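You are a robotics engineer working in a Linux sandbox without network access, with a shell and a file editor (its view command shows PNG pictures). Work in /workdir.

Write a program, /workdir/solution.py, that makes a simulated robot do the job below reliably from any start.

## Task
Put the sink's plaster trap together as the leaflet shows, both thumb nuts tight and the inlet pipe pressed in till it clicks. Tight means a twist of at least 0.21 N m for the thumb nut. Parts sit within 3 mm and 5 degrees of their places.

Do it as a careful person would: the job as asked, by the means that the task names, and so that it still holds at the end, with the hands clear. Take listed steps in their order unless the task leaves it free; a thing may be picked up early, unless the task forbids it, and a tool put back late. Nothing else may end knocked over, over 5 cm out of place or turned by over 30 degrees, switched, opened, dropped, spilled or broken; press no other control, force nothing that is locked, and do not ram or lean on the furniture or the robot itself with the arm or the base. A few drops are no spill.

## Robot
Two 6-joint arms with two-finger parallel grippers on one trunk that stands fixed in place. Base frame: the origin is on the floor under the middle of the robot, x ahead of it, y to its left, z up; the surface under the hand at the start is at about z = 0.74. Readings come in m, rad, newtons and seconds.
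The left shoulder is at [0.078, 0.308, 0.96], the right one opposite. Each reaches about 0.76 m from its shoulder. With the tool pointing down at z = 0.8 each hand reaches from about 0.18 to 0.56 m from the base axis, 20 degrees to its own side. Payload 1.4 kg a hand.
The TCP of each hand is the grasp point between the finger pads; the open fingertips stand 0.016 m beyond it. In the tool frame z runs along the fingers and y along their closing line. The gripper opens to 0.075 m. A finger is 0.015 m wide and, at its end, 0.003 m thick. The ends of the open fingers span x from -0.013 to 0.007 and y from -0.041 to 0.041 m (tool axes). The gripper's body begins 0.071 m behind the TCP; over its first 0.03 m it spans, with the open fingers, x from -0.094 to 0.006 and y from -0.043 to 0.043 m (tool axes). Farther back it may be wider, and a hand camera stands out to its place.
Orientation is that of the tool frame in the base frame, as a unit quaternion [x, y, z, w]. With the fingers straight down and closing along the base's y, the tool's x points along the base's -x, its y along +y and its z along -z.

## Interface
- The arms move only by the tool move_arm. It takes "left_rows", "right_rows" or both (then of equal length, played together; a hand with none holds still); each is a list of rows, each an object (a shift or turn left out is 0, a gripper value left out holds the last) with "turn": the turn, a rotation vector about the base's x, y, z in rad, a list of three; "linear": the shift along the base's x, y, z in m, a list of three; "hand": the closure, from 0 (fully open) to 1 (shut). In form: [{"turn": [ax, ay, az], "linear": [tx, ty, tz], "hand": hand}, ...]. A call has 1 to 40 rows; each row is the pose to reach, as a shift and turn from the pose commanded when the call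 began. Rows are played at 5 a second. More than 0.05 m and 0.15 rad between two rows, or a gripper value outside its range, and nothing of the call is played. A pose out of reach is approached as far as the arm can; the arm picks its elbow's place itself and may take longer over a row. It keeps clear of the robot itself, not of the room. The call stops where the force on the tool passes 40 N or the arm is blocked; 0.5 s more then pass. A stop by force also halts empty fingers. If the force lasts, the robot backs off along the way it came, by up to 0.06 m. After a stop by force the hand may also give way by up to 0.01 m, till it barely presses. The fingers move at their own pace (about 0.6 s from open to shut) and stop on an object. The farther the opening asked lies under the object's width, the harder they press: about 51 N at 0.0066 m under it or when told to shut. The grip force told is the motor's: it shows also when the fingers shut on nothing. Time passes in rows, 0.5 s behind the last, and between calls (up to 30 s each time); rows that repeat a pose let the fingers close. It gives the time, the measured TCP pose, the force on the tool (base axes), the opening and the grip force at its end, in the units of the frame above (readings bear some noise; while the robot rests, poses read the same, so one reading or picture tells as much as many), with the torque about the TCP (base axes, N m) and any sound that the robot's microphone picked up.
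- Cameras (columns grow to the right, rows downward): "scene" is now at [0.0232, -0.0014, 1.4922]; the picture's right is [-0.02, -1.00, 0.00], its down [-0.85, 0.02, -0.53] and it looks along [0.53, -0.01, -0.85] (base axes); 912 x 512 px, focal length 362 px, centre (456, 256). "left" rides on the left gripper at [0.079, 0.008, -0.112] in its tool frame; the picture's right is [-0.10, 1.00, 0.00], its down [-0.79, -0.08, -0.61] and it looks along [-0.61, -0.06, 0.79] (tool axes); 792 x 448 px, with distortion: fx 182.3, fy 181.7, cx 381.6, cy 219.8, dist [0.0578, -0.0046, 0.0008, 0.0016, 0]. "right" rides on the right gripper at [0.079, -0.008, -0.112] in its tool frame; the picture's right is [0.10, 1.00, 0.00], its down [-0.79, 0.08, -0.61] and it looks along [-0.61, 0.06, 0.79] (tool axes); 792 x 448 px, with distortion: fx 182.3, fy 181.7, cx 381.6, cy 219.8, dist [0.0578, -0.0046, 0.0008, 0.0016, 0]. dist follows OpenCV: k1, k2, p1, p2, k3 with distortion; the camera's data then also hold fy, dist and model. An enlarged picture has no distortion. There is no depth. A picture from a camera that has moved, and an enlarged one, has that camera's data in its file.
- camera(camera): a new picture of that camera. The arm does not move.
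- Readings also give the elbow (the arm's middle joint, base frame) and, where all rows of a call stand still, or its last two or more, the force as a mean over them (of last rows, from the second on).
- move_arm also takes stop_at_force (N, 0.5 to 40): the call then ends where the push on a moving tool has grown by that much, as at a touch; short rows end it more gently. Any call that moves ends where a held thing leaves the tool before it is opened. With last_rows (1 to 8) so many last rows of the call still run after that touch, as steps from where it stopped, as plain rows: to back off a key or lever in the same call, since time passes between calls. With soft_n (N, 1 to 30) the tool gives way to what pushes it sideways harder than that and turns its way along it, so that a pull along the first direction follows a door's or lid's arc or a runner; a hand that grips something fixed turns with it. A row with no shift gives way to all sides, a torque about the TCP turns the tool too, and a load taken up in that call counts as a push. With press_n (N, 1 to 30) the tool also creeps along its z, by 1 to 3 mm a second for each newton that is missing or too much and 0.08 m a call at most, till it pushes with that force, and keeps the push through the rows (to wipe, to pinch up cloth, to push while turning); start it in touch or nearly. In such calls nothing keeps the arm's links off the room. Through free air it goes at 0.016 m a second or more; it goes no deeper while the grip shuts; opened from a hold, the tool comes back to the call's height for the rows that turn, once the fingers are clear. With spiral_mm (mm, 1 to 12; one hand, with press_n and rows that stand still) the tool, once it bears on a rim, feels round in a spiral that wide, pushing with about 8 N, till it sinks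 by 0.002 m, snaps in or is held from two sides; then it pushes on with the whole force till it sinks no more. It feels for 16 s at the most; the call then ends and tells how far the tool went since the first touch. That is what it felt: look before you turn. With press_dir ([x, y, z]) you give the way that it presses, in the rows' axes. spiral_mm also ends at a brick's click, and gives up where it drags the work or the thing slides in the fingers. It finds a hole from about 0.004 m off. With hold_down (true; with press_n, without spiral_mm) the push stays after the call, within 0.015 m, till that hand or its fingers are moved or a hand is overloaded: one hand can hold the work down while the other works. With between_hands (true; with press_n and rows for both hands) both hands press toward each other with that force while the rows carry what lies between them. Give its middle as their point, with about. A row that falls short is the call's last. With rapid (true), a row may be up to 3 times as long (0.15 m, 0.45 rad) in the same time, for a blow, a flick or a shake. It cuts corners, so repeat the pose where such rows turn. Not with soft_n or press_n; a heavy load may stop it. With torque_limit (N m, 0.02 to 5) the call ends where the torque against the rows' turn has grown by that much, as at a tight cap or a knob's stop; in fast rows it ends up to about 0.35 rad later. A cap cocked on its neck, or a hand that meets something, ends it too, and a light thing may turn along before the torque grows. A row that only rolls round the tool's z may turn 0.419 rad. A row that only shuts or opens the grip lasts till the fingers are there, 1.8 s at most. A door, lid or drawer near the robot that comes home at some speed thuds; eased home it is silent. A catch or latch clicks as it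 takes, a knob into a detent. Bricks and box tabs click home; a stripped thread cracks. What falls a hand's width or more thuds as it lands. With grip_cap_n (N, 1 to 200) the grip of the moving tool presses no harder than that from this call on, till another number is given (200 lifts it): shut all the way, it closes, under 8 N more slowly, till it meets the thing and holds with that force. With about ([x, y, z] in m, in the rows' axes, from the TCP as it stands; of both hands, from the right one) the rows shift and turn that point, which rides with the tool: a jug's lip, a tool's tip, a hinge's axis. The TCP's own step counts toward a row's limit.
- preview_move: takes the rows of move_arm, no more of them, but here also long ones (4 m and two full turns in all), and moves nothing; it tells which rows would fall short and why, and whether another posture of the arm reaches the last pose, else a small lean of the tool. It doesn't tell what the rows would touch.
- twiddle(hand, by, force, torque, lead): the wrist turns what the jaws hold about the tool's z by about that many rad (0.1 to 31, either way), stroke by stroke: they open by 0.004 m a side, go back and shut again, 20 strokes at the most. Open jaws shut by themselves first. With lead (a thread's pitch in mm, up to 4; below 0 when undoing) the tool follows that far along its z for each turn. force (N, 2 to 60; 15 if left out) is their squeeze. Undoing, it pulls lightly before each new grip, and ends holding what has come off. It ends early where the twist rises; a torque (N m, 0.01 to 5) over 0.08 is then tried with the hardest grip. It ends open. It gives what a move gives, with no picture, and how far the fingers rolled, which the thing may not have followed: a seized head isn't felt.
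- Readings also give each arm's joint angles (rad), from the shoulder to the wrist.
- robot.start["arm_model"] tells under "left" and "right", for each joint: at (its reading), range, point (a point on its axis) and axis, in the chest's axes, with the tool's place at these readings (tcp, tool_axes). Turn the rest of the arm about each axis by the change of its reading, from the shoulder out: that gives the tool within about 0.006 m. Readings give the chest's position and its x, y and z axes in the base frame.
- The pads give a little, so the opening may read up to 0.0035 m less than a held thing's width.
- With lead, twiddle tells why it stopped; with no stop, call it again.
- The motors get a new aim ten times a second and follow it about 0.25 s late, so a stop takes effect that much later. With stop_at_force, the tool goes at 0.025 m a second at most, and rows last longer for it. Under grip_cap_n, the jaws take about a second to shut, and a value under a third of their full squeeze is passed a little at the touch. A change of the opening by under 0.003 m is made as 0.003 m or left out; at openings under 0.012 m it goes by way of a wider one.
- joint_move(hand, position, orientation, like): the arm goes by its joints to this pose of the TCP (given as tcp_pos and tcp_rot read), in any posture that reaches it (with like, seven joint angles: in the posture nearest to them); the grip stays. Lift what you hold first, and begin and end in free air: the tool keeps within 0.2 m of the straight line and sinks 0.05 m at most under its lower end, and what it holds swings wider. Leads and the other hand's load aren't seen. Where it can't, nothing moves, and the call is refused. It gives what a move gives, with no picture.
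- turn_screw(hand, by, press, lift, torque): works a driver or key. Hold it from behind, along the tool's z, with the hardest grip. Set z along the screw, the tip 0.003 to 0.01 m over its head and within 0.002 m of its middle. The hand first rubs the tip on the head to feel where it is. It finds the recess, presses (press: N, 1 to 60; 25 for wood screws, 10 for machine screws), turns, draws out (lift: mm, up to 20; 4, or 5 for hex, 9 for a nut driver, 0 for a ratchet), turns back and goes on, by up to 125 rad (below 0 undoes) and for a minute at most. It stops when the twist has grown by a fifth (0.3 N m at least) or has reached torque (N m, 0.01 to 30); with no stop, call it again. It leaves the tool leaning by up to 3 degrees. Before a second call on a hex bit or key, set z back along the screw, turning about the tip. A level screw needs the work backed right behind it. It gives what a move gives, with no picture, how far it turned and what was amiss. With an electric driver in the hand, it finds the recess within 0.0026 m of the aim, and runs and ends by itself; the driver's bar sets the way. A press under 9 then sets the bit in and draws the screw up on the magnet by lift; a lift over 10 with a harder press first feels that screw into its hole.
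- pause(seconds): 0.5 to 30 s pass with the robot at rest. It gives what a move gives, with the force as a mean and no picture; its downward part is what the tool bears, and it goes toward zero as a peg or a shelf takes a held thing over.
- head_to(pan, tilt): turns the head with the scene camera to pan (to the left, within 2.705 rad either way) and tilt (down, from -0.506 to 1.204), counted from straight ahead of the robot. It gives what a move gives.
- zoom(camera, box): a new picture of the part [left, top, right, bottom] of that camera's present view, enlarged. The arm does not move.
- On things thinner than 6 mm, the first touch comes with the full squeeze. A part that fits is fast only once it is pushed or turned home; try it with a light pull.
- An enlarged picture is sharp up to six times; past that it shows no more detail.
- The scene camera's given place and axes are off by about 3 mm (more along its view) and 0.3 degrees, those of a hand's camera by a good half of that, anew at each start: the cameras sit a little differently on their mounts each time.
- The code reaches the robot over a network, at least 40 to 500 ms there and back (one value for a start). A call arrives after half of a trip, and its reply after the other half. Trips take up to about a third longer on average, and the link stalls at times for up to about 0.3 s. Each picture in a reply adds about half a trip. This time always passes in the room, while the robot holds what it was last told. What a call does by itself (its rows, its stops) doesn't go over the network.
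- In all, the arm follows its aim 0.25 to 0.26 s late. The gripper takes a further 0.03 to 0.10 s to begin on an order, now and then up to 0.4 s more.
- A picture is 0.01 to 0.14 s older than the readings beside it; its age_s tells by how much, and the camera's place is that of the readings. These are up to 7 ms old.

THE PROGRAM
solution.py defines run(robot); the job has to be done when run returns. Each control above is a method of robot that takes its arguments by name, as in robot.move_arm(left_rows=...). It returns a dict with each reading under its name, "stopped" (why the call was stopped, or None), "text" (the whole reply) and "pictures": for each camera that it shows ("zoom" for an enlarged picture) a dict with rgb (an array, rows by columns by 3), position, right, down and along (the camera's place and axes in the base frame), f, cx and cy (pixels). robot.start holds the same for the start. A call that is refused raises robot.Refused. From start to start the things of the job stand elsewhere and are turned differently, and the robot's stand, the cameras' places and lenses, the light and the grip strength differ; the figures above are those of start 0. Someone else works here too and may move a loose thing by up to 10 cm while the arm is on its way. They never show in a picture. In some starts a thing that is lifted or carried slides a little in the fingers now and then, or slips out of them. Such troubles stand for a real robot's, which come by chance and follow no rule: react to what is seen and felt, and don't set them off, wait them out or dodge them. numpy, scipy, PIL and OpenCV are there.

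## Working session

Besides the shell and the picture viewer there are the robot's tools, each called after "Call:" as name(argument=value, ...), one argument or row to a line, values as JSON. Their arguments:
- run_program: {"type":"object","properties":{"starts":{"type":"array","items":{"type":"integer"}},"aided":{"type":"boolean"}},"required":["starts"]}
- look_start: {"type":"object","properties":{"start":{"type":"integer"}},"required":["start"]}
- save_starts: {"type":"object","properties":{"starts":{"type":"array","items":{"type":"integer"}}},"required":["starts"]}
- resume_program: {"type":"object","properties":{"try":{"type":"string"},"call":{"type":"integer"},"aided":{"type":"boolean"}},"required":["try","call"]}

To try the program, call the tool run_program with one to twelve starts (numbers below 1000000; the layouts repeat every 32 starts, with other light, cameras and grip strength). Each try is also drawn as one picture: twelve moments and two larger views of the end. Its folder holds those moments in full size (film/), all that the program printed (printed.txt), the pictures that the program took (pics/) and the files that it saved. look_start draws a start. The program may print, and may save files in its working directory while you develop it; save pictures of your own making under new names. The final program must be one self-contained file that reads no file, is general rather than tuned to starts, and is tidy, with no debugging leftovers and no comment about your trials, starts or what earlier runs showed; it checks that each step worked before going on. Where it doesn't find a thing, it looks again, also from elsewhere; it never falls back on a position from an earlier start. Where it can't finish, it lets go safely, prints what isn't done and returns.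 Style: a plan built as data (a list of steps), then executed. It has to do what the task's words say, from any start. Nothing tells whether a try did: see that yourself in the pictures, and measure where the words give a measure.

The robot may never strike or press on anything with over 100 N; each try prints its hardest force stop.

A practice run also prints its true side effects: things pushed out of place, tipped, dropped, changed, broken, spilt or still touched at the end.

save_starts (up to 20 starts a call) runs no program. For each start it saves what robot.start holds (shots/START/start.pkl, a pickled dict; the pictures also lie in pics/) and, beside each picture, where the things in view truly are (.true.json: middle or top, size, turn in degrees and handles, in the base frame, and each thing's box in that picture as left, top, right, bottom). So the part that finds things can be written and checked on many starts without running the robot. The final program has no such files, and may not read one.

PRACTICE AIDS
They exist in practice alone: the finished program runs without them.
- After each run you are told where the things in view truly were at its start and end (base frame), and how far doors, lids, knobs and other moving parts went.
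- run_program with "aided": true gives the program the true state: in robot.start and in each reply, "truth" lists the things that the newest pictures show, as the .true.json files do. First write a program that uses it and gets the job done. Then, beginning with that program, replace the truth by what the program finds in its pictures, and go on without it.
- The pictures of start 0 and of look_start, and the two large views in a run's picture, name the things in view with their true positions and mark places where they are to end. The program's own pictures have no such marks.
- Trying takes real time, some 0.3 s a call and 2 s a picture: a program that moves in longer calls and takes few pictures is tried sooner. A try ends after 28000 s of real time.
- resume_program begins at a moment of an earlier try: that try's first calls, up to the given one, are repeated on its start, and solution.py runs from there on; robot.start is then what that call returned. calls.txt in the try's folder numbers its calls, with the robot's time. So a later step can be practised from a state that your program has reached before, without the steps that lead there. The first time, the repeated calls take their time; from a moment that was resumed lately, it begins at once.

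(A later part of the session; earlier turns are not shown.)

```bash
cd /workdir; cat src/c_vision.py src/f_world.py
```

```text
# ---------------------------------------------------------------- pictures

DIRECTIONS = 8
COLOURS = ("dark", "pale", "red", "green", "blue", "yellow")


def ramp(value, low, high):
    return np.clip((value - low) / (high - low), 0, 1)


def edge_strength(slope, brightness):
    """How surely a slope of brightness per pixel is an edge, from 0 to 1."""
    contrast = (slope / (0.012 * brightness + 1.2)) ** 2
    return contrast / (contrast + 2) * (contrast > 0.5)


def widen(image, radius, rows=True):
    size = 2 * int(round(radius)) + 1
    kernel = cv2.getStructuringElement(cv2.MORPH_ELLIPSE, (size, size)) if rows else np.ones((1, size))
    return cv2.blur(cv2.dilate(image, kernel), kernel.shape[::-1])


class View:
    """One picture without distortion, with the pose that its camera reported."""

    def __init__(self, camera, picture):
        self.camera = camera
        self.reported = from_axes(*(picture[key] for key in ("right", "down", "along", "position")))
        self.focal = picture["f"]
        self.centre = np.array([picture["cx"], picture["cy"]]) - 0.5
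        self.rgb = cv2.GaussianBlur(np.asarray(picture["rgb"], np.float32), (0, 0), 0.8)
        self.size = np.array(self.rgb.shape[1::-1])

    def pixels(self, C, points):
        """Where points show that are given in a frame with the pose C before the camera."""
        p = apply(C, points)
        return p[..., :2] / np.maximum(p[..., 2:], 0.01) * self.focal + self.centre

    def shows(self, pixels, margin=4):
        return ((pixels > margin) & (pixels < self.size - 1 - margin)).all(-1)

    def outline(self, shape, C, step):
        """Visible edge points of a shape, their pixels and the edges' normals in the picture."""
        points, directions = shape.edges(inv(C)[:3, 3], step)
        pixels = self.pixels(C, points)
        along = self.pixels(C, points + directions * 1e-4) - pixels
        normals = along[:, ::-1] * (-1, 1) / (np.linalg.norm(along, axis=1)[:, None] + 1e-12)
        return points, pixels, normals

    def edges_across(self, pixels, normals, reach):
        """Offsets and strengths of the edges on a line across each of the pixels."""
        steps = np.arange(-reach - 2, reach + 3)
        line = pixels[:, None] + normals[:, None] * steps[:, None]
        profile = 0
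        for aside in (-2, 0, 2):
            spots = (line + normals[:, None, ::-1] * (-aside, aside)).astype(np.float32)
            profile += cv2.remap(self.rgb, spots, None, cv2.INTER_LINEAR,
                                 borderMode=cv2.BORDER_REPLICATE) / 3
        change = profile[:, 2:] - profile[:, :-2]
        slope = np.sqrt(np.einsum("ijk,ijk->ij", change, change) / 12)
        before, here, after = slope[:, :-2], slope[:, 1:-1], slope[:, 2:]
        peak = (here >= before) & (here > after)
        offsets = steps[2:-2] + peak * 0.5 * (before - after) / np.minimum(before - 2 * here + after, -1e-6)
        return offsets, (peak * edge_strength(here, profile[:, 2:-2, 1])).astype(np.float32)

    def balanced(self):
        """The picture relative to the colour of the table, which is its commonest light one."""
        sample = self.rgb[::8, ::8].reshape(-1, 3)
        order = np.argsort(sample.min(1))
        return self.rgb / np.median(sample[order[len(order) * 6 // 10:len(order) * 9 // 10]], 0)

    def colours(self):
        """How well each pixel belongs to each of the colour classes."""
        r, g, b = self.balanced().transpose(2, 0, 1)
        light = (r + g + b) / 3 + 0.05
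        return np.array([1 - ramp(light, 0.45, 0.7), ramp(light, 0.55, 0.8),
                         ramp((r - np.maximum(g, b)) / light, 0.25, 0.6),
                         ramp((g - np.maximum(r, b)) / light, 0.1, 0.3),
                         ramp((b - np.maximum(r, g)) / light, 0.2, 0.5),
                         ramp((np.minimum(r, g) - b) / light, 0.35, 0.7)], np.float32)

    def slopes(self):
        """Edge strength and the direction of the edge's normal at each pixel."""
        dx, dy = (cv2.Sobel(self.rgb, cv2.CV_32F, *order, scale=1 / 8) for order in ((1, 0), (0, 1)))
        xx, yy, xy = (np.einsum("ijk,ijk->ij", a, b) / 3 for a, b in ((dx, dx), (dy, dy), (dx, dy)))
        return edge_strength(np.sqrt(xx + yy), self.rgb[..., 1]), np.arctan2(2 * xy, xx - yy) / 2


# ---------------------------------------------------------------- fitting a shape to a picture

@dataclass
class Fit:
    """A pose before the camera, what the edges tell about it, and how well they bear it out."""
    C: np.ndarray
    information: np.ndarray
    pull: np.ndarray
    support: float
    shown: float


def edge_model(view, shape, C, hidden):
    """The edge points in view, and how their pixels move across the edges with a twist of C."""
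    points, pixels, normals = view.outline(shape, C, shape.step)
    p = apply(C, points)
    keep = view.shows(pixels) & (p[:, 2] > 0.03) & ~hidden(p)
    points, pixels, normals, p = points[keep], pixels[keep], normals[keep], p[keep]
    scale = view.focal / p[:, 2:]
    across = scale * np.c_[normals, -(normals * p[:, :2]).sum(1) / p[:, 2]] @ C[:3, :3]
    blur = np.hypot(0.7, 0.15 * MM * scale)
    return pixels, normals, np.c_[across, np.cross(points, across)], blur, keep.mean()


def best_twist(view, pixels, normals, jacobian, blur, root):
    """Annealed random search for the twist, of covariance root @ root.T, that meets most edges."""
    rng = np.random.default_rng(0)
    some = rng.permutation(len(pixels))[:220]
    moves = (jacobian[some] @ root).astype(np.float32)
    spread = np.linalg.norm(moves, axis=1).mean()
    reach = int(min(170, 3 * spread + 5))
    strengths = view.edges_across(pixels[some], normals[some], reach)[1]
    starts = np.arange(len(some)) * (2 * reach + 1)
    guesses = np.vstack([np.zeros(6), rng.normal(size=(int(min(4000, 300 * spread)), 6))])
    finest = max(blur.mean(), 1)
    width = max(spread / 5, finest)
    while True:
        spots = np.clip(guesses.astype(np.float32) @ moves.T + (reach + 0.5), 0, 2 * reach).astype(np.int32)
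        met = widen(strengths, width, rows=False).ravel()[spots + starts].mean(1)
        best = guesses[np.argsort(0.006 * (guesses ** 2).sum(1) - met)[:50]]
        if width <= finest:
            return root @ best[0]
        width = max(width / 1.5, finest)
        scatter = np.linalg.cholesky(inv(moves.T @ moves / len(some) / width ** 2 + np.eye(6)))
        guesses = np.vstack([best, np.repeat(best, 30, 0) + rng.normal(size=(1500, 6)) @ scatter.T * 0.7])


def fit_edges(view, shape, expected, covariance, hidden):
    """Fit a shape that is expected at a pose before the camera; None where too little shows."""
    root = np.linalg.cholesky(covariance + 1e-12 * np.eye(6))
    prior, C = inv(root @ root.T), expected
    for share in (1.0, 0.25, 0, 0):
        pixels, normals, jacobian, blur, shown = edge_model(view, shape, C, hidden)
        if len(pixels) < 20:
            return None
        if share:
            C = C @ twist(best_twist(view, pixels, normals, jacobian, blur, root * share))
            continue
        offsets, strengths = view.edges_across(pixels, normals, int(6 * blur.mean() + 6))
        x, away, rows = np.zeros(6), untwist(inv(expected) @ C), np.arange(len(pixels))
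        for slack in (2.0, 1.5, 1.2, 1.0, 1.0):
            weights = strengths * np.exp(-0.5 * ((offsets - (jacobian @ x)[:, None]) / (slack * blur)) ** 2)
            nearest = weights.argmax(1)
            weight, offset = weights[rows, nearest], offsets[rows, nearest]
            trust = weight / (0.6 * blur[:, 0]) ** 2 * min(1, 20 / (weight.sum() + 1e-9))
            information = (jacobian.T * trust) @ jacobian
            x = np.linalg.solve(information + 0.1 * prior, (jacobian.T * trust) @ offset - 0.1 * prior @ away)
        C = C @ twist(x)
    chance = (strengths.mean(1) * 2.5 * blur[:, 0]).mean()
    pull = (jacobian.T * trust) @ (offset - jacobian @ x)
    return Fit(C, information, pull, weight.mean() - 0.5 * chance, shown)


# ---------------------------------------------------------------- searching the table

class Search:
    """Looks for shapes on the table by sliding their colours and edges over one picture."""

    PAD = 160

    def __init__(self, view, camera_pose, region, cell=3 * MM):
        self.view, self.C, self.region, self.cell = view, inv(camera_pose), region, cell
        middle = np.append(np.mean(region, 0), TABLE)
        radius = max(1, 0.7 * cell * view.focal / apply(self.C, middle)[2])
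        strength, normal = view.slopes()
        layers = [widen(strength * np.cos(normal - k * np.pi / DIRECTIONS) ** 8, radius)
                  for k in range(DIRECTIONS)]
        layers = list(layers - 0.7 * np.mean(layers, 0)) + [widen(c, radius / 2) for c in view.colours()]
        self.layers = np.pad(np.array(layers, np.float32), ((0, 0), (self.PAD,) * 2, (self.PAD,) * 2))

    def index(self, pixels, layer=0):
        column, row = np.rint(pixels).astype(np.int32).T
        return (layer * self.layers.shape[1] + row) * self.layers.shape[2] + column

    def score(self, cells, template):
        return self.layers.take(cells[:, None] + template, mode="clip").mean(1)

    def candidates(self, shape, rests, count, tile=0.09):
        """The likeliest poses, best first; rests are the poses it can have at the table's origin."""
        grid = np.arange(-tile / 2, tile / 2, self.cell)
        shifts = np.array(list(product(grid, grid, [0])))
        corners = [np.arange(low + tile / 2, high + tile / 2, tile) for low, high in zip(*self.region)]
        found = []
        for x, y in product(*corners):
            middle = apply(rests[0], shape.middle) * Z + (x, y, TABLE)
            pixels = self.view.pixels(self.C, middle + shifts)
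            shown = np.flatnonzero(self.view.shows(pixels))
            cells, anchor = self.index(pixels[shown] + self.PAD), self.view.pixels(self.C, middle)
            for T in shifted(rests, (x, y, TABLE)) if len(shown) else ():
                tint = np.min([self.score(cells, self.index(
                    self.view.pixels(self.C @ T, points) - anchor, DIRECTIONS + COLOURS.index(colour)))
                    for colour, points in shape.marks.items()], 0)
                likely = np.flatnonzero(tint > 0.55)
                if len(likely):
                    _, pixels, normals = self.view.outline(shape, self.C @ T, 2.5 * shape.step)
                    layer = np.rint(np.arctan2(*normals.T[::-1]) / np.pi * DIRECTIONS).astype(int) % DIRECTIONS
                    score = self.score(cells[likely], self.index(pixels - anchor, layer)) * tint[likely]
                    for best in np.argsort(-score)[:1]:
                        found.append((score[best], shifted(T, shifts[shown[likely[best]]])))
        found.sort(key=lambda item: -item[0])
        chosen = []
        for score, T in found:
            if len(chosen) < count and all(
                    np.linalg.norm(apply(T, shape.middle) - apply(U, shape.middle)) > 0.02
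                    or (shape.turn_between(T, U) > 40 * DEG) for _, U in chosen):
                chosen.append((score, T))
        return chosen
# ---------------------------------------------------------------- the room

WORK_AREA = ((0.17, -0.45), (0.85, 0.4))
MIDDLE = on_table(0.45, 0)
SEEN, FOUND = 0.25, 0.33


def turned(rest, step, upto=360):
    return [spin(Z, angle * DEG) @ rest for angle in np.arange(0, upto, step)]


def lying(shape, tilt):
    """The pose of a shape that lies over the table's origin, with its z tilted that far towards x."""
    T = spin(Y, tilt)
    T = shifted(T, -apply(T, shape.middle) * (1, 1, 0))
    return shifted(T, -Z * apply(T, shape.cloud(MM * 2))[:, 2].min())


def loose(shift, turn):
    """Deviations of a thing on the table that may be off by so many mm and degrees."""
    return spread((shift, shift, 0.2), (0.1, 0.1, turn))


def gripped(shift, turn):
    """Deviations of a thing between the pads, which leave it free only in their plane."""
    return spread((shift, 0.5, shift), (1, turn, 1))


class World:
    """The robot, and all that its cameras have told about itself and the things before it.

    Places are those that the scene camera sees, once it has been levelled on the table.
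    """

    def __init__(self, robot):
        self.robot, self.belief = robot, Belief()
        self.belief.forget("scene camera", spread((0, 0, 6), (0.35, 0.35, 0)))
        self.belief.forget("base", spread((8, 8, 1), (0.02, 0.02, 0.3)))
        self.arms = {side: Arm(self, side) for side in SIDES}
        self.lenses = {name: {**picture, "rgb": None, "size": np.array(picture["rgb"].shape[1::-1])}
                       for name, picture in robot.start["pictures"].items()}
        self.mounts = {name: View(name, picture).reported for name, picture in robot.start["pictures"].items()}
        for side, arm in self.arms.items():
            self.mounts[side] = inv(arm.reported) @ self.mounts[side]
        self.parts, self.sounds = [], []
        self.table = self.clutter = None

        upright = np.eye(4)
        self.tank = self.add("tank", tank_shape(), turned(upright, 5))
        self.lid = self.add("lid", lid_shape(), turned(upright, 5))
        self.weirs = [self.add(colour + " weir", weir_shape(colour), turned(pose(Z * RACK_FLOOR * MM), 6, 180))
                      for colour in SLOTS]
        self.basket = self.add("basket", basket_shape(), [upright] + turned(lying(basket_shape(), 87 * DEG), 12))
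        self.nuts = [self.add(name, nut_shape(), [upright]) for name in ("first nut", "second nut")]
        self.pipe = self.add("pipe", pipe_shape(), [upright, lying(pipe_shape(), np.pi)]
                             + turned(lying(pipe_shape(), 83 * DEG), 12))
        self.loose_parts = list(self.parts)
        self.rack = self.add("rack", rack_shape(), [])
        self.leaflet = self.add("leaflet", leaflet_shape(), [])

    def add(self, name, shape, rests):
        self.parts.append(Part(self.belief, name, shape, np.array(rests)))
        return self.parts[-1]

    def known(self, but=()):
        return [part for part in self.parts if part.local is not None and part not in but]

    def call(self, name, **arguments):
        reply = getattr(self.robot, name)(**arguments)
        if "t" in reply:
            for arm in self.arms.values():
                arm.read(reply)
        return reply

    # ---- pictures

    def camera_pose(self, camera, reported):
        error = twist(self.belief[camera + " camera"])
        if camera in self.arms:
            arm = self.arms[camera]
            return arm.pose() @ inv(arm.reported) @ reported @ error
        return MIDDLE @ error @ inv(MIDDLE) @ reported

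    def turn_head(self, pan, tilt):
        self.call("head_to", pan=pan, tilt=tilt)
        self.mounts["scene"] = self.wide_view().reported

    def wide_view(self):
        return View("scene", self.call("camera", camera="scene")["pictures"]["scene"])

    def picture(self, camera, points, margin=0.012):
        """An enlarged picture of the points and a margin round them."""
        lens, mount = self.lenses[camera], self.mounts[camera]
        T = self.camera_pose(camera, self.arms[camera].reported @ mount if camera in self.arms else mount)
        p = apply(inv(T), points)
        rays = np.clip(p[:, :2] / np.maximum(p[:, 2:], 0.03), -2, 2)
        rays *= 1 + lens.get("dist", [0])[0] * (rays ** 2).sum(1, keepdims=True)
        pixels = np.clip(rays * lens["f"] + (lens["cx"], lens["cy"]), 0, lens["size"])
        extent = np.ptp(pixels, axis=0) + 2 * margin * lens["f"] / max(p[:, 2].mean(), 0.05)
        half = lens["size"] / 2 * np.clip((extent / lens["size"]).max(), 1 / 6, 0.8)
        middle = np.clip((pixels.min(0) + pixels.max(0)) / 2, half, lens["size"] - half)
        box = np.r_[middle - half, middle + half].round(1).tolist()
        return View(camera, self.call("zoom", camera=camera, box=box)["pictures"]["zoom"])

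    def hider(self, view, but=()):
        """A test of which points, given in the camera's frame, lie behind known things or the arms."""
        solids = [(part.shape, part.pose()) for part in self.known(but)]
        for side, arm in self.arms.items():
            *frames, tool = arm.links(arm.joints())
            solids.append((hand_shape(round(arm.opening / MM), side != view.camera), tool))
            solids += [] if side == view.camera else zip(LINK_SHAPES, frames)
        camera = self.camera_pose(view.camera, view.reported)
        solids = [(shape, inv(T) @ camera) for shape, T in solids]
        return lambda points: np.any([shape.hides(apply(T, points), T[:3, 3]) for shape, T in solids], 0)

    def prediction(self, view, part):
        """The part's pose before the camera as a function of the belief, and the blocks it depends on."""
        names = [view.camera + " camera"] + part.blocks()
        names += self.arms[view.camera].blocks() if view.camera in self.arms else []
        return lambda: inv(self.camera_pose(view.camera, view.reported)) @ part.pose(), list(dict.fromkeys(names))

    def fit(self, view, part):
        predict, names = self.prediction(view, part)
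        covariance = 1.5 * self.belief.uncertainty(predict, names) + np.diag(spread(0.3, 0.15) ** 2)
        return fit_edges(view, part.shape, predict(), covariance, self.hider(view, [part]))

    def measure(self, view, part):
        """Learn from the part's edges in a picture, allowing that it has moved a little. True if it shows."""
        fit = self.fit(view, part)
        if fit is None or fit.shown < 0.2:
            return False
        if fit.support < 0.5 and part is not self.rack:
            covariance = self.belief.covariance.copy()
            self.belief.doubt(part.name, gripped(4, 6) if isinstance(part.parent, Arm) else
                              loose(5, 4) if part.parent is None else spread(3, 3))
            wider = self.fit(view, part)
            if wider and wider.support > max(SEEN, fit.support) + 0.06:
                fit = wider
            else:
                self.belief.covariance = covariance
        if fit.support > SEEN:
            self.belief.learn(*self.prediction(view, part), fit)
        return fit.support > SEEN

    def look(self, camera, parts, points=None, margin=0.012):
        """Measure parts in one picture of them, or of the given points; returns those that show."""
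        if points is None:
            points = np.vstack([apply(part.pose(), part.shape.cloud(0.02)) for part in parts])
        view = self.picture(camera, points, margin)
        return [part for part in parts if self.measure(view, part)]

    # ---- finding things

    def overview(self):
        (near, right), (far, left) = WORK_AREA
        return self.picture("scene", np.array(list(product((near, far), (right, left), (TABLE,)))))

    def explained(self, view, part, T):
        """Whether known things stand where the part would be at T, or would hide it."""
        marks = apply(inv(self.camera_pose(view.camera, view.reported)) @ T, np.vstack(list(part.shape.marks.values())))
        foot = apply(T, part.shape.middle) * (1, 1, 0) + Z * (TABLE + MM)
        others = [(other.shape, inv(other.pose())) for other in self.known([self.rack])]
        return self.hider(view)(marks).mean() > 0.85 or any(
            shape.hides(apply(back, [foot]), apply(back, foot + Z))[0] for shape, back in others)

    def adopt(self, view, part, T, fit):
        """Take a part to be where a fit has shown it."""
        part.put(T, loose(30, 20))
        self.belief.learn(*self.prediction(view, part), fit)

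    def find(self, search, part):
        """Try the likeliest poses in close pictures and keep the best, if any bears out."""
        part.local, best = None, None
        candidates = [(score, T) for score, T in search.candidates(part.shape, part.rests, 14)
                      if not self.explained(search.view, part, T)][:4]
        for score, T in candidates:
            if best and (score < 0.7 * candidates[0][0] or (best[2].support > 0.48 and part.shape.symmetry > 1)):
                break
            part.put(T, loose(search.cell / MM, 4))
            view = self.picture(search.view.camera, apply(T, part.shape.cloud(0.02)), 0.02)
            fit = self.fit(view, part)
            if fit and fit.shown > 0.25 and fit.support > (best[2].support if best else FOUND):
                best = view, T, fit
        part.local = None
        if best:
            self.adopt(best[0], part, *best[1:])

    def search(self, view, region=WORK_AREA, cell=3 * MM):
        return Search(view, self.camera_pose(view.camera, view.reported), region, cell)

    def find_fixtures(self, wide_view):
        """The rack is where the weirs stand in it, and the leaflet stands behind the tank."""
        weirs = [weir for weir in self.weirs if weir.local is not None]
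        T = on_table(*np.mean([weir.middle() for weir in weirs], 0)[:2], yaw_of(weirs[0].pose()))
        self.rack.put(T, loose(3, 1))
        view = self.picture("scene", apply(T, self.rack.shape.cloud(0.02)), 0.05)
        fit = self.fit(view, self.rack)
        if fit and fit.support > SEEN:
            self.adopt(view, self.rack, T, fit)
        behind = apply(self.tank.pose(), Y * 0.16)[:2]
        self.leaflet.rests = np.array([spin(Z, yaw_of(self.tank.pose()) + turn * DEG) @ spin(X, -LEAFLET_LEAN)
                                       for turn in range(-27, 28, 3)])
        self.find(self.search(wide_view, (behind - 0.135, behind + 0.135), 6 * MM), self.leaflet)

    def locate(self, view, parts):
        """Check loose parts in a picture, and search it for those that are not where they were."""
        missing = [part for part in parts if part.local is None or not self.measure(view, part)]
        for part in missing:
            part.local = None
        search = missing and self.search(view)
        for part in missing:
            self.find(search, part)

    def find_table(self, view):
        """The table top: a rectangle square to the rack, grown from round the parts till it meets an edge."""
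        frame = on_table(0, 0, yaw_of(self.rack.pose()))
        feet = apply(inv(frame), np.vstack([apply(part.pose(), part.shape.cloud(0.02)) for part in self.known()]))
        feet = feet[feet[:, 2] < 0.02, :2]
        bounds = np.array([feet.min(0), feet.max(0)])
        image, C = view.balanced(), inv(self.camera_pose(view.camera, view.reported)) @ frame
        grown = bounds.copy()
        for end, axis in product((0, 1), repeat=2):
            out = bounds[end, axis] + np.arange(-0.014, 0.15, 0.002) * (2 * end - 1)
            points = np.zeros((len(out), 120, 3))
            points[..., axis], points[..., 1 - axis] = out[:, None], np.linspace(*bounds[:, 1 - axis], 120)
            pixels = view.pixels(C, points).astype(np.float32)
            colours = cv2.remap(image, pixels, None, cv2.INTER_LINEAR, borderMode=cv2.BORDER_REPLICATE)
            step = np.percentile(np.abs(colours[3:] - colours[:-3]).max(2), 40, axis=1)
            unseen = view.shows(pixels[3:]).mean(1) < 0.5
            grown[end, axis] = out[np.append((step > 0.03) | unseen, True).argmax()]
        self.table = frame, grown

    def on_top(self, points, margin=0.0):
        frame, (low, high) = self.table
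        p = apply(inv(frame), points)[..., :2]
        return ((p > low + margin) & (p < high - margin)).all(-1)

    def find_clutter(self, view):
        """Spots of the table on which the picture shows something that is not a known part."""
        grid = np.stack(np.meshgrid(*(np.arange(low, high, 4 * MM) for low, high in zip(*WORK_AREA)),
                                    TABLE, indexing="ij"), -1)[:, :, 0]
        image = view.balanced()
        odd = (np.ptp(image, axis=2) > 0.2) | (image.max(2) < 0.35) | (view.slopes()[0] > 0.8)
        C = inv(self.camera_pose(view.camera, view.reported))
        odd = cv2.remap(cv2.blur(odd.astype(np.float32), (4, 4)), view.pixels(C, grid).astype(np.float32),
                        None, cv2.INTER_LINEAR) > 0.5
        odd &= self.on_top(grid, 0.012)
        near = ndimage.binary_dilation(odd, iterations=3)
        known = np.zeros_like(odd)
        known[near] = self.hider(view)(apply(C, grid[near]))
        self.clutter = grid[ndimage.binary_opening(odd & ~ndimage.binary_dilation(known, iterations=3), np.ones((2, 2)))]

    def take_stock(self):
        """With the arms out of the way, bring the places of all loose things up to date."""
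        view = self.overview()
        parts = [part for part in self.loose_parts if part.parent is None]
        if self.table is None:
            self.locate(view, [self.tank])
            self.locate(view, self.weirs)
            if self.tank.local is None or all(weir.local is None for weir in self.weirs):
                raise Trouble("the tank or the weirs are not to be seen")
            self.find_fixtures(self.wide_view())
            parts = [part for part in parts if part.local is None]
        self.locate(view, parts)
        if self.table is None:
            self.find_table(view)
        self.find_clutter(view)
```

```bash
cd /workdir; cat src/g_plan.py src/h_job.py
```

```text
# ---------------------------------------------------------------- ways to hold the parts

PAD = np.array([-2, 0, 8]) * MM


def hold_at(point, heading, lean):
    """The tool with its pads at a point (mm): pointing down, leaned towards x, then turned about z."""
    return pose(np.array(point) * MM) @ spin(Z, heading * DEG) @ spin(Y, np.pi - lean * DEG) @ pose(-PAD)


@dataclass
class Grasp:
    """Tool poses in the part's frame: where the fingers shut, and where they then hold it."""
    take: np.ndarray
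    hold: np.ndarray
    lean: float
    cost: float


def grasp(point, heading, lean, cost=0.0, skew=0):
    return Grasp(hold_at(point, heading + skew, lean), hold_at(point, heading, lean), lean * DEG,
                 cost + min((lean / 50) ** 2, 1) + (skew / 20) ** 2)


@dataclass
class Handling:
    """The grasps of a part, its width in them, its lift off the table and the poses it is set down in."""
    grasps: list
    width: float
    lift: float
    stands: list = field(default_factory=list)

    def opening(self, taking):
        return self.width + (0.02 if taking else 0.009)

    def each(self, name):
        return np.array([getattr(grasp, name) for grasp in self.grasps])


def weir_handling(colour):
    """By the middle of the top edge, or, from afar, by a corner and askew."""
    top = WEIR_HEIGHTS[colour]
    return Handling([grasp((0, 0, top - 9), 90, lean) for lean in range(-40, 41, 10)]
                    + [grasp((0, -38 * side, top - 9), 90, side * lean, 2, skew) for side, lean, skew
                       in product((-1, 1), (40, 50, 60, 70), range(-45, 46, 5))], 5 * MM, 0.1)


def handlings():
    upright = [np.eye(4)]
    nut = Handling([grasp((0, 0, 11.5), 0, lean) for lean in range(-45, 46, 15)], 28 * MM, 0.045, upright)
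    return {
        **{colour + " weir": weir_handling(colour) for colour in SLOTS},
        "tank": Handling([grasp((0, y, 79), heading, lean) for y, heading, lean
                          in product((-68, 68), (90, 270), range(-50, 51, 10))], 29 * MM, 0.045),
        "lid": Handling([grasp((x, 0, 17), heading, lean, (x / 40) ** 2) for x, heading, lean
                         in product((-12, 2, 18, 33), (0, 180), range(-45, 46, 15))],
                        14.5 * MM, 0.05, turned(np.eye(4), 30)),
        "basket": Handling([grasp((0, 0, 68), 0, lean) for lean in range(-100, 101, 10)], 48 * MM, 0.05, upright),
        "first nut": nut,
        "second nut": nut,
        "pipe": Handling([grasp((0, 0, 49), 0, lean) for lean in range(-100, 101, 10)], 42 * MM, 0.06, upright),
    }


# ---------------------------------------------------------------- obstacles and reach

def shortage(value, least, ample):
    """A cost that grows from 0 to 1 as a value falls from ample to least, and is infinite below."""
    share = np.maximum(ample - value, 0) / (ample - least)
    return np.where(share > 1, np.inf, share ** 2)


def reach_cost(arm, tools, rise):
    """How hard it is for the arm to be at the tool poses and that far above them."""
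    costs = []
    for height in (0, rise):
        _, spare, room = arm.reach(shifted(tools, Z * height))
        costs.append(2 * shortage(spare, 3 * MM, 0.035) + 2 * shortage(room, 0.08, 0.35))
    radius = np.linalg.norm(tools[..., :2, 3] - arm.links(PARK)[0, :2, 3], axis=-1)
    return np.maximum(*costs) + shortage(radius, 0.15, 0.22) + 0.3 * radius


def surface(part, T=None, coarse=False):
    """Points on a part where it is, or at the given poses."""
    step = 2.5 * part.shape.step if coarse else 0.6 * part.shape.step
    return apply(part.pose() if T is None else T, part.shape.cloud(step))


class Terrain:
    """The heights of the things on the table, each widened by a few margins."""

    CELL, CORNER, CELLS = 2 * MM, np.array([-0.1, -0.8]), np.array([560, 800])
    MARGINS = np.array([2, 6, 12, 24]) * MM

    def __init__(self, *clouds):
        points = np.vstack(clouds)
        heights = np.zeros(self.CELLS, np.float32)
        np.maximum.at(heights.ravel(), self.index(points), points[:, 2])
        discs = [cv2.getStructuringElement(cv2.MORPH_ELLIPSE, (size, size))
                 for size in 2 * np.rint(self.MARGINS / self.CELL).astype(int) + 1]
        self.levels = [cv2.dilate(heights, disc).ravel() + np.float32(0.7 * margin)
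                       for disc, margin in zip(discs, self.MARGINS)]

    def index(self, points):
        row, column = (np.clip((points[..., k] - self.CORNER[k]) / self.CELL, 0, self.CELLS[k] - 1).astype(np.int32)
                       for k in (0, 1))
        return row * self.CELLS[1] + column

    def cost(self, poses, points, prices, above_table=-1.0):
        """For a cloud at each of the poses, the price of the widest margin that it keeps (or of none)."""
        kept = []
        for batch in np.array_split(poses.astype(np.float32), len(poses) // 500 + 1):
            p = np.swapaxes(batch[:, :3, :3] @ points.T.astype(np.float32) + batch[:, :3, 3:], 1, 2)
            cells, z = self.index(p), p[..., 2]
            kept.append(sum((z > level[cells]).all(1) for level in self.levels) * (z.min(1) > TABLE + above_table))
        return np.array(prices, float)[np.concatenate(kept)]

    def hand_cost(self, tools, opening):
        opening = round(opening / MM)
        cost = self.cost(tools, finger_points(opening), (np.inf, 1.5, 0.3, 0, 0), 1.5 * MM)
        free = np.isfinite(cost)
        cost[free] += self.cost(tools[free], palm_points(opening), (np.inf, np.inf, 2.5, 0.6, 0), 0.012)
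        return cost

    def arm_cost(self, arm, q, opening):
        *frames, tools = arm.links(q)
        cost = self.hand_cost(tools, opening)
        for shape, poses in zip(LINK_SHAPES[1:], frames[1:]):
            free = np.isfinite(cost)
            cost[free] += self.cost(poses[free], shape.cloud(0.036), (np.inf, np.inf, np.inf, 1, 0))
        return cost

    def grasp_cost(self, arm, tools, opening, rise):
        """The cost of reach and of tight spots for an array of tool poses."""
        cost = reach_cost(arm, tools, rise)
        free = np.isfinite(cost)
        cost[free] += self.arm_cost(arm, arm.reach(tools[free])[0], opening)
        return cost


# ---------------------------------------------------------------- routes

HOP_COST, DRAG_COST, LATER_COST = 3.0, 3.0, 7.0


@dataclass
class Step:
    """A part and its seat in the tank's frame. It comes down from hover above the seat, and is guided
    from mouth above it. It may be let go so high above the seat as one of drops."""
    name: str
    part: Part
    seat: np.ndarray
    mouth: float
    hover: float
    fasten: str = "let go"
    most_lean: float = 50 * DEG
    drops: tuple = (0.0,)


@dataclass
class Hop:
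    """One carry: the tool's pose on the part when taking it, the part's pose in the hand, and where
    the part goes, on the table or, with a step, in the tank's frame."""
    arm: Arm
    part: Part
    take: np.ndarray
    held: np.ndarray
    goal: np.ndarray
    step: Step = None


def variants(part, poses):
    """The poses with each of the turns that make no difference to the part."""
    count = part.shape.symmetry
    return poses[..., None, :, :] @ spin(Z, np.arange(count) * 2 * np.pi / count)


class Planner:
    """Chooses arms, grasps, resting places and paths."""

    def __init__(self, world):
        self.world, self.arms, self.tank = world, list(world.arms.values()), world.tank
        self.handlings = handlings()

    def terrain(self, but=(), extra=()):
        return Terrain(self.world.clutter + Z * 0.04, *extra, *map(surface, self.world.known(but)))

    def table(self, terrain, part, poses, taking, rise):
        """Costs by arm, pose, grasp and variant of taking the part at, or bringing it to, the poses."""
        handling = self.handlings[part.name]
        tools = variants(part, poses)[:, None] @ handling.each("take" if taking else "hold")[:, None]
        costs = np.array([terrain.grasp_cost(arm, tools, handling.opening(taking), rise) for arm in self.arms])
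        return costs + taking * handling.each("cost")[:, None]

    def take_costs(self, part):
        """By arm, grasp and variant, for the part where it is."""
        return self.table(self.terrain(), part, part.pose()[None], True, self.handlings[part.name].lift)[:, 0]

    def seat_costs(self, step, places):
        """By arm, place of the tank, grasp and variant; also the poses of the variants in the tank's frame."""
        handling, tank = self.handlings[step.part.name], self.tank.pose()
        drops = np.repeat(step.drops, step.part.shape.symmetry)
        seats = shifted(np.tile(variants(step.part, step.seat), (len(step.drops), 1, 1)), drops[:, None] * Z)
        holds, which = np.unique(handling.each("hold").round(9), axis=0, return_inverse=True)
        tools = seats @ holds[:, None]
        own = self.terrain(but=[part for part in self.world.parts if self.tank.name not in part.blocks()
                                or part is step.part])
        base = own.hand_cost((tank @ tools).reshape(-1, 4, 4), handling.opening(False)).reshape(tools.shape[:2])
        base += drops / 0.02
        base[tilt_of(tools @ spin(Y, np.pi)) > step.most_lean + DEG] = np.inf
        free = np.isfinite(base)
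        rise = (step.hover - np.broadcast_to(drops, base.shape)[free])[:, None]
        rolls = (-50, 0, 50) if step.fasten == "screw" else (0,)
        costs = np.full((2, len(places), *base.shape), np.inf)
        for arm, cost in zip(self.arms, costs):
            cost[:, free] = base[free] + np.max(
                [reach_cost(arm, places[:, None] @ tools[free] @ spin(Z, roll * DEG), rise) for roll in rolls], 0)
        return costs[:, :, which.ravel()], seats

    def spots(self, terrain, part):
        """Poses in which the part can be set down clear of everything, and their costs."""
        grid = product(np.arange(0.21, 0.62, 0.025), np.arange(-0.35, 0.36, 0.035), self.handlings[part.name].stands)
        poses = np.array([shifted(T, (x, y, TABLE)) for x, y, T in grid]).reshape(-1, 4, 4)
        cloud = surface(part, np.eye(4), coarse=True)
        cost = terrain.cost(poses, cloud, (np.inf, np.inf, np.inf, 1, 0))
        cost[~self.world.on_top(apply(poses, np.clip(cloud, -0.07, 0.07) * (1, 0.7, 1)), 0.012).all(1)] = np.inf
        return poses[np.isfinite(cost)], cost[np.isfinite(cost)]

    def route(self, step, place=None, swept=None):
        """The first hop of the cheapest chain of carries that seats the part, or None. With a place for
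        the tank and the points that it sweeps on its way there, the part waits clear of those."""
        part, handling = step.part, self.handlings[step.part.name]
        terrain, take = self.terrain(but=[part]), self.take_costs(part)
        seat, seats = self.seat_costs(step, (self.tank.pose() if place is None else place)[None])
        seat = seat[:, 0]
        if place is None:
            tools = self.tank.pose() @ seats @ handling.each("hold")[:, None]
            for arm, cost in zip(self.arms, seat):
                free = np.isfinite(cost)
                cost[free] += terrain.arm_cost(arm, arm.reach(tools[free])[0], handling.opening(False)) / 2
        chains = [] if swept is not None else [(seat, seats, step)]
        if handling.stands and (not chains or (take.min(2) + seat.min(2)).min() > HOP_COST):
            spots, spot_costs = self.spots(terrain, part)
            give = self.table(terrain, part, spots, False, handling.lift) + spot_costs[:, None, None]
            again = give.min(3) + handling.each("cost") + HOP_COST
            to_go = seat.min(2)
            extra = 0 if swept is None else Terrain(swept).cost(
                spots, surface(part, np.eye(4), coarse=True), (np.inf, np.inf, np.inf, 3, 0))
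            for _ in range(2 * bool(len(spots))):
                resting = (again + to_go[:, None]).min((0, 2)) + extra
                onward = (give + resting[:, None, None]).swapaxes(1, 2).reshape(*to_go.shape, -1)
                chains.append((onward, variants(part, spots).reshape(-1, 4, 4), None))
                to_go, extra = onward.min(2), 0
        totals = np.array([take.min(2) + costs.min(2) for costs, _, _ in chains])
        if not np.isfinite(totals).any():
            return None
        chain, a, g = np.unravel_index(totals.argmin(), totals.shape)
        (costs, goals, seating), chosen = chains[chain], handling.grasps[g]
        return Hop(self.arms[a], part, variants(part, np.eye(4))[take[a, g].argmin()] @ chosen.take,
                   inv(chosen.hold), goals[costs[a, g].argmin()], seating)

    def step_costs(self, step, places):
        """What a step would cost with the tank at each of the places."""
        take = np.full((2, 1), HOP_COST) if step.part.local is None else self.take_costs(step.part).min(2)
        if self.handlings[step.part.name].stands:
            take = np.minimum(take, take.min() + HOP_COST + self.handlings[step.part.name].each("cost"))
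        return (self.seat_costs(step, places)[0].min(3) + take[:, None]).min((0, 2))

    def drag(self, steps):
        """A hop that brings the tank to where the steps are easiest, the parts in its way and the
        points that it sweeps; or None if it is best left where it is."""
        world, here = self.world, self.tank.pose()
        if self.step_costs(steps[0], here[None])[0] < HOP_COST:
            return None
        grid = product(np.arange(0.28, 0.58, 0.025), np.arange(-0.24, 0.25, 0.03), np.arange(-60, 61, 15) * DEG)
        places = np.array([here] + [on_table(x, y, yaw_of(here) + turn) for x, y, turn in grid])
        cloud = surface(self.tank, np.eye(4), coarse=True)
        places = places[world.on_top(apply(places, cloud[cloud[:, 2] < MM]), 0.012).all(1)
                        | (np.arange(len(places)) == 0)]
        ways = np.array([[between(here, T, share) for share in (0.2, 0.4, 0.6, 0.8, 1)] for T in places])
        movable = [step.part for step in steps if step.part.local is not None and step.part.parent is None
                   and self.handlings[step.part.name].stands]
        fixed = self.terrain(but=movable + [part for part in world.parts if self.tank.name in part.blocks()])
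        cost = fixed.cost(ways.reshape(-1, 4, 4), cloud, (np.inf, np.inf, 3, 1, 0)).reshape(-1, 5).max(1)
        cost[0] = 0
        places, ways, cost = (a[np.isfinite(cost)] for a in (places, ways, cost))
        pull = self.table(fixed, self.tank, places, False, 0.045)[..., 0] + self.take_costs(self.tank)[:, None, :, 0]
        blocked = np.array([Terrain(surface(part)).cost(ways.reshape(-1, 4, 4), cloud, (1, 1, 1, 0, 0))
                            .reshape(-1, 5).max(1) for part in movable]).reshape(-1, len(places))
        cost += DRAG_COST + pull.min((0, 2)) + HOP_COST * blocked.sum(0)
        cost[0] = 0
        free = np.isfinite(cost)
        cost[free] += self.step_costs(steps[0], places[free])
        free = np.isfinite(cost)
        for step in steps[1:]:
            cost[free] += np.minimum(self.step_costs(step, places[free]), LATER_COST)
        best = cost.argmin()
        if best == 0:
            return None
        a, g = np.unravel_index(pull[:, best].argmin(), pull[:, best].shape)
        hold = self.handlings["tank"].grasps[g].hold
        return (Hop(self.arms[a], self.tank, hold, inv(hold), places[best]),
                [part for part, hit in zip(movable, blocked[:, best]) if hit],
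                np.vstack([surface(self.tank, between(here, places[best], share)) for share in np.linspace(0, 1, 9)]))

    def path(self, arm, goal, opening):
        """Joint angles to pass through to get to the goal with a wide berth."""
        terrain, start = self.terrain(but=[arm.held]), arm.joints()

        def detours(q):
            above, spare, room = arm.reach(np.array([shifted(arm.links(q)[3], Z * up) for up in (0.05, 0.12)]))
            raised = list(above[(spare > 3 * MM) & (room > 0.03)])
            return [[]] + [[via] for via in raised] + [
                before + [tucked(q)] for before in [[]] + [[via] for via in raised]]

        def leg_cost(a, b):
            length = gap(forward(arm.side, a), forward(arm.side, b))[0] + 0.15 * np.abs(b - a).max()
            q = np.linspace(a, b, int(length / 0.012) + 2)
            tools, width = arm.links(q)[3], round(opening / MM)
            clouds = [finger_points(width)] + ([surface(arm.held, arm.held.relative(), True)] if arm.held else [])
            tight = terrain.arm_cost(arm, q, opening) + sum(
                terrain.cost(tools, cloud, (np.inf, 8, 3, 0.5, 0), 0.01) for cloud in clouds)
            return length * (1 + 4 * np.minimum(tight, 1000).mean()) + 0.05, np.isfinite(tight[1:]).all()

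        best, legs = (np.inf, None), {}
        for out, back in product(detours(start), detours(goal)):
            points = [start, *out, *back[::-1], goal]
                key = a.tobytes() + b.tobytes()
                legs[key] = legs.get(key) or leg_cost(a, b)
            costs, free = zip(*(legs[a.tobytes() + b.tobytes()] for a, b in zip(points, points[1:])))
            if all(free) and sum(costs) < best[0]:
                best = sum(costs), points[1:]
        if best[1] is None:
            raise Trouble(f"the {arm.side} arm finds no free way")
        return best[1]


def assembly(world):
    """The plan: the steps of the leaflet, in its order."""
    def at(x=0, y=0, z=0):
        return pose(np.array([x, y, z]) * MM)

    lid_top = RIM + LID_THICKNESS
    return [
        *(Step(f"slide the {weir.name} into its slots", weir, at(x=slot, z=FLOOR), 0.08, 0.105,
               most_lean=70 * DEG, drops=(0, 0.015, 0.03, 0.045)) for weir, slot in zip(world.weirs, SLOTS.values())),
        Step("stand the basket in its ring", world.basket, at(x=INLET_X, z=FLOOR), 0.0094, 0.105),
        Step("put the lid on", world.lid, at(z=RIM), 0.02, 0.045),
        *(Step(f"tighten the {nut.name}", nut, at(y=y, z=lid_top), 0.016, 0.045, "screw", 0)
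          for nut, y in zip(world.nuts, (-STUD_Y, STUD_Y))),
        Step("press the inlet pipe in", world.pipe, at(x=INLET_X, z=RIM + COLLAR_TOP - 40), 0.04, 0.065,
             "press", 20 * DEG),
    ]
# ---------------------------------------------------------------- skills

class Fitter:
    """Carries out steps: looks, plans one hop, makes it, and looks again."""

    def __init__(self, robot):
        self.world = World(robot)
        self.planner, self.tank = Planner(self.world), self.world.tank
        self.surveyed = set()

    def begin(self):
        for arm in self.world.arms.values():
            arm.go([tucked(arm.joints()), PARK])
        self.world.turn_head(0.0, 1.0)

    def travel(self, arm, goal, opening=None):
        arm.go(self.planner.path(arm, goal, opening or arm.opening), opening=opening)

    def survey(self, arm):
        """Two looks at the tank from well above it, which show how the arm's joints are set."""
        tools = np.array([pose(self.tank.middle()) @ hold_at((0, 0, 0), heading, lean) @ pose(-Z * back) for
                          heading, lean, back in product(range(0, 360, 15), range(0, 61, 10), (0.14, 0.18, 0.22))])
        cost = self.planner.terrain().grasp_cost(arm, shifted(tools, -Z * 0.04), 0.04, 0.04)
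        cost += 10 * np.linalg.norm(tools[:, :3, 3] - self.tank.middle(), axis=1)
        q = arm.reach(tools)[0]
        for roll in (-0.6, 0.6):
            self.travel(arm, q[np.argmin(cost + 3 * np.abs(q[:, 5] - roll))], 0.04)
            if not self.world.look(arm.side, [self.tank], margin=0.04):
                raise Trouble(f"the {arm.side} hand's camera does not show the tank")
        self.surveyed.add(arm.side)

    def sight(self, arm, parts, margin=0.012):
        """Measure parts with the hand's camera; the first of them must show."""
        if parts[0] not in self.world.look(arm.side, parts, margin=margin):
            raise Trouble(f"the {parts[0].name} is not where it was")

    def check_grip(self, arm):
        if abs(arm.opening + MM - self.planner.handlings[arm.held.name].width) > 3.5 * MM:
            part, arm.held = arm.held, None
            part.parent = part.local = None
            raise Trouble(f"the {part.name} is not in the fingers")

    def take(self, hop):
        arm, part, handling = hop.arm, hop.part, self.planner.handlings[hop.part.name]
        if arm.side not in self.surveyed:
            self.survey(arm)

        def grip_pose(height):
            return shifted(part.pose() @ hop.take, Z * height)

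        self.travel(arm, arm.solve(grip_pose(0.045)), handling.opening(True))
        self.sight(arm, [part], 0.025)
        arm.slide(grip_pose(0.02))
        self.sight(arm, [part])
        arm.slide(grip_pose(0), free=False)
        if gap(arm.pose(), grip_pose(0))[0] > 7 * MM:
            raise Trouble(f"the fingers do not get round the {part.name}")
        taken = inv(arm.pose()) @ part.pose()
        arm.grip(0)
        arm.held = part
        part.put(arm.pose() @ shifted(hop.held, (apply(taken @ hop.take, PAD) - PAD) * (1, 0, 1)),
                 gripped(2, 3), arm, PAD)
        self.check_grip(arm)

    def lift(self, arm):
        handling = self.planner.handlings[arm.held.name]
        arm.slide(shifted(arm.target(), Z * handling.lift), free=False)
        self.check_grip(arm)
        self.sight(arm, [arm.held])

    def release(self, arm, T, deviations, parent=None, rise=0.045):
        """Open the fingers, note that the part is left at T, and draw the hand up."""
        part, arm.held = arm.held, None
        arm.grip(self.planner.handlings[part.name].opening(False))
        part.put(T, deviations, parent)
        arm.slide(shifted(arm.target(), Z * rise), free=False)

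    def set_down(self, hop):
        arm, part, lift = hop.arm, hop.part, self.planner.handlings[hop.part.name].lift

        def tool_at(height):
            return shifted(hop.goal, Z * height) @ inv(part.relative())

        self.travel(arm, arm.solve(tool_at(lift)))
        self.check_grip(arm)
        self.sight(arm, [part])
        arm.slide(tool_at(-2 * MM), 0.008, free=False)
        self.release(arm, hop.goal, loose(3, 3), rise=lift)

    def drag(self, hop):
        arm = hop.arm
        arm.slide(shifted(arm.target(), Z * 3 * MM), free=False)
        arm.slide(shifted(hop.goal, Z * 3 * MM) @ inv(self.tank.relative()), 0.01, free=False)
        arm.slide(hop.goal @ inv(self.tank.relative()), free=False)
        self.release(arm, hop.goal, loose(6, 4))

    def seat(self, hop):
        arm, part, step = hop.arm, hop.part, hop.step
        drop = hop.goal[2, 3] - step.seat[2, 3]
        guides = [self.tank] + ([self.world.lid] if self.world.lid.parent is self.tank else [])

        def tool_at(height):
            return self.tank.pose() @ shifted(hop.goal, Z * (height - drop)) @ inv(part.relative())

        def height():
            return (inv(self.tank.pose()) @ part.pose())[2, 3] - step.seat[2, 3]

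        self.travel(arm, arm.solve(tool_at(step.hover)))
        self.check_grip(arm)
        self.sight(arm, [part] + guides)
        arm.slide(tool_at(step.mouth + 7 * MM))
        for attempt in range(4):
            self.sight(arm, [part] + guides)
            self.world.look("scene", [part] + guides)
            depths = np.r_[np.linspace(6, -6, 12), np.linspace(-6, -14, 8)] * MM
            arm.shake([tool_at(max(step.mouth + depth, -4 * MM)) for depth in depths], np.full(20, 0.6 + 0.2 * attempt))
            if height() < max(step.mouth - 0.01, 3 * MM):
                break
            arm.slide(tool_at(step.mouth + 7 * MM), free=False)
        else:
            raise Trouble(f"the {part.name} does not go in")
        arm.slide(tool_at(drop - 2 * MM), 0.008, free=False)
        self.release(arm, self.tank.pose() @ shifted(hop.goal, -Z * drop), spread(1, 1), self.tank, step.hover - drop)

    def make(self, hop):
        self.take(hop)
        if hop.part is self.tank:
            self.drag(hop)
        else:
            self.lift(hop.arm)
            (self.seat if hop.step else self.set_down)(hop)
        self.travel(hop.arm, PARK)

    def next_hop(self, steps):
        drag = self.planner.drag(steps)
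        if drag is None:
            return self.planner.route(steps[0])
        hop, blockers, swept = drag
        if not blockers:
            return hop
        return self.planner.route(next(step for step in steps if step.part is blockers[0]), hop.goal, swept)
```

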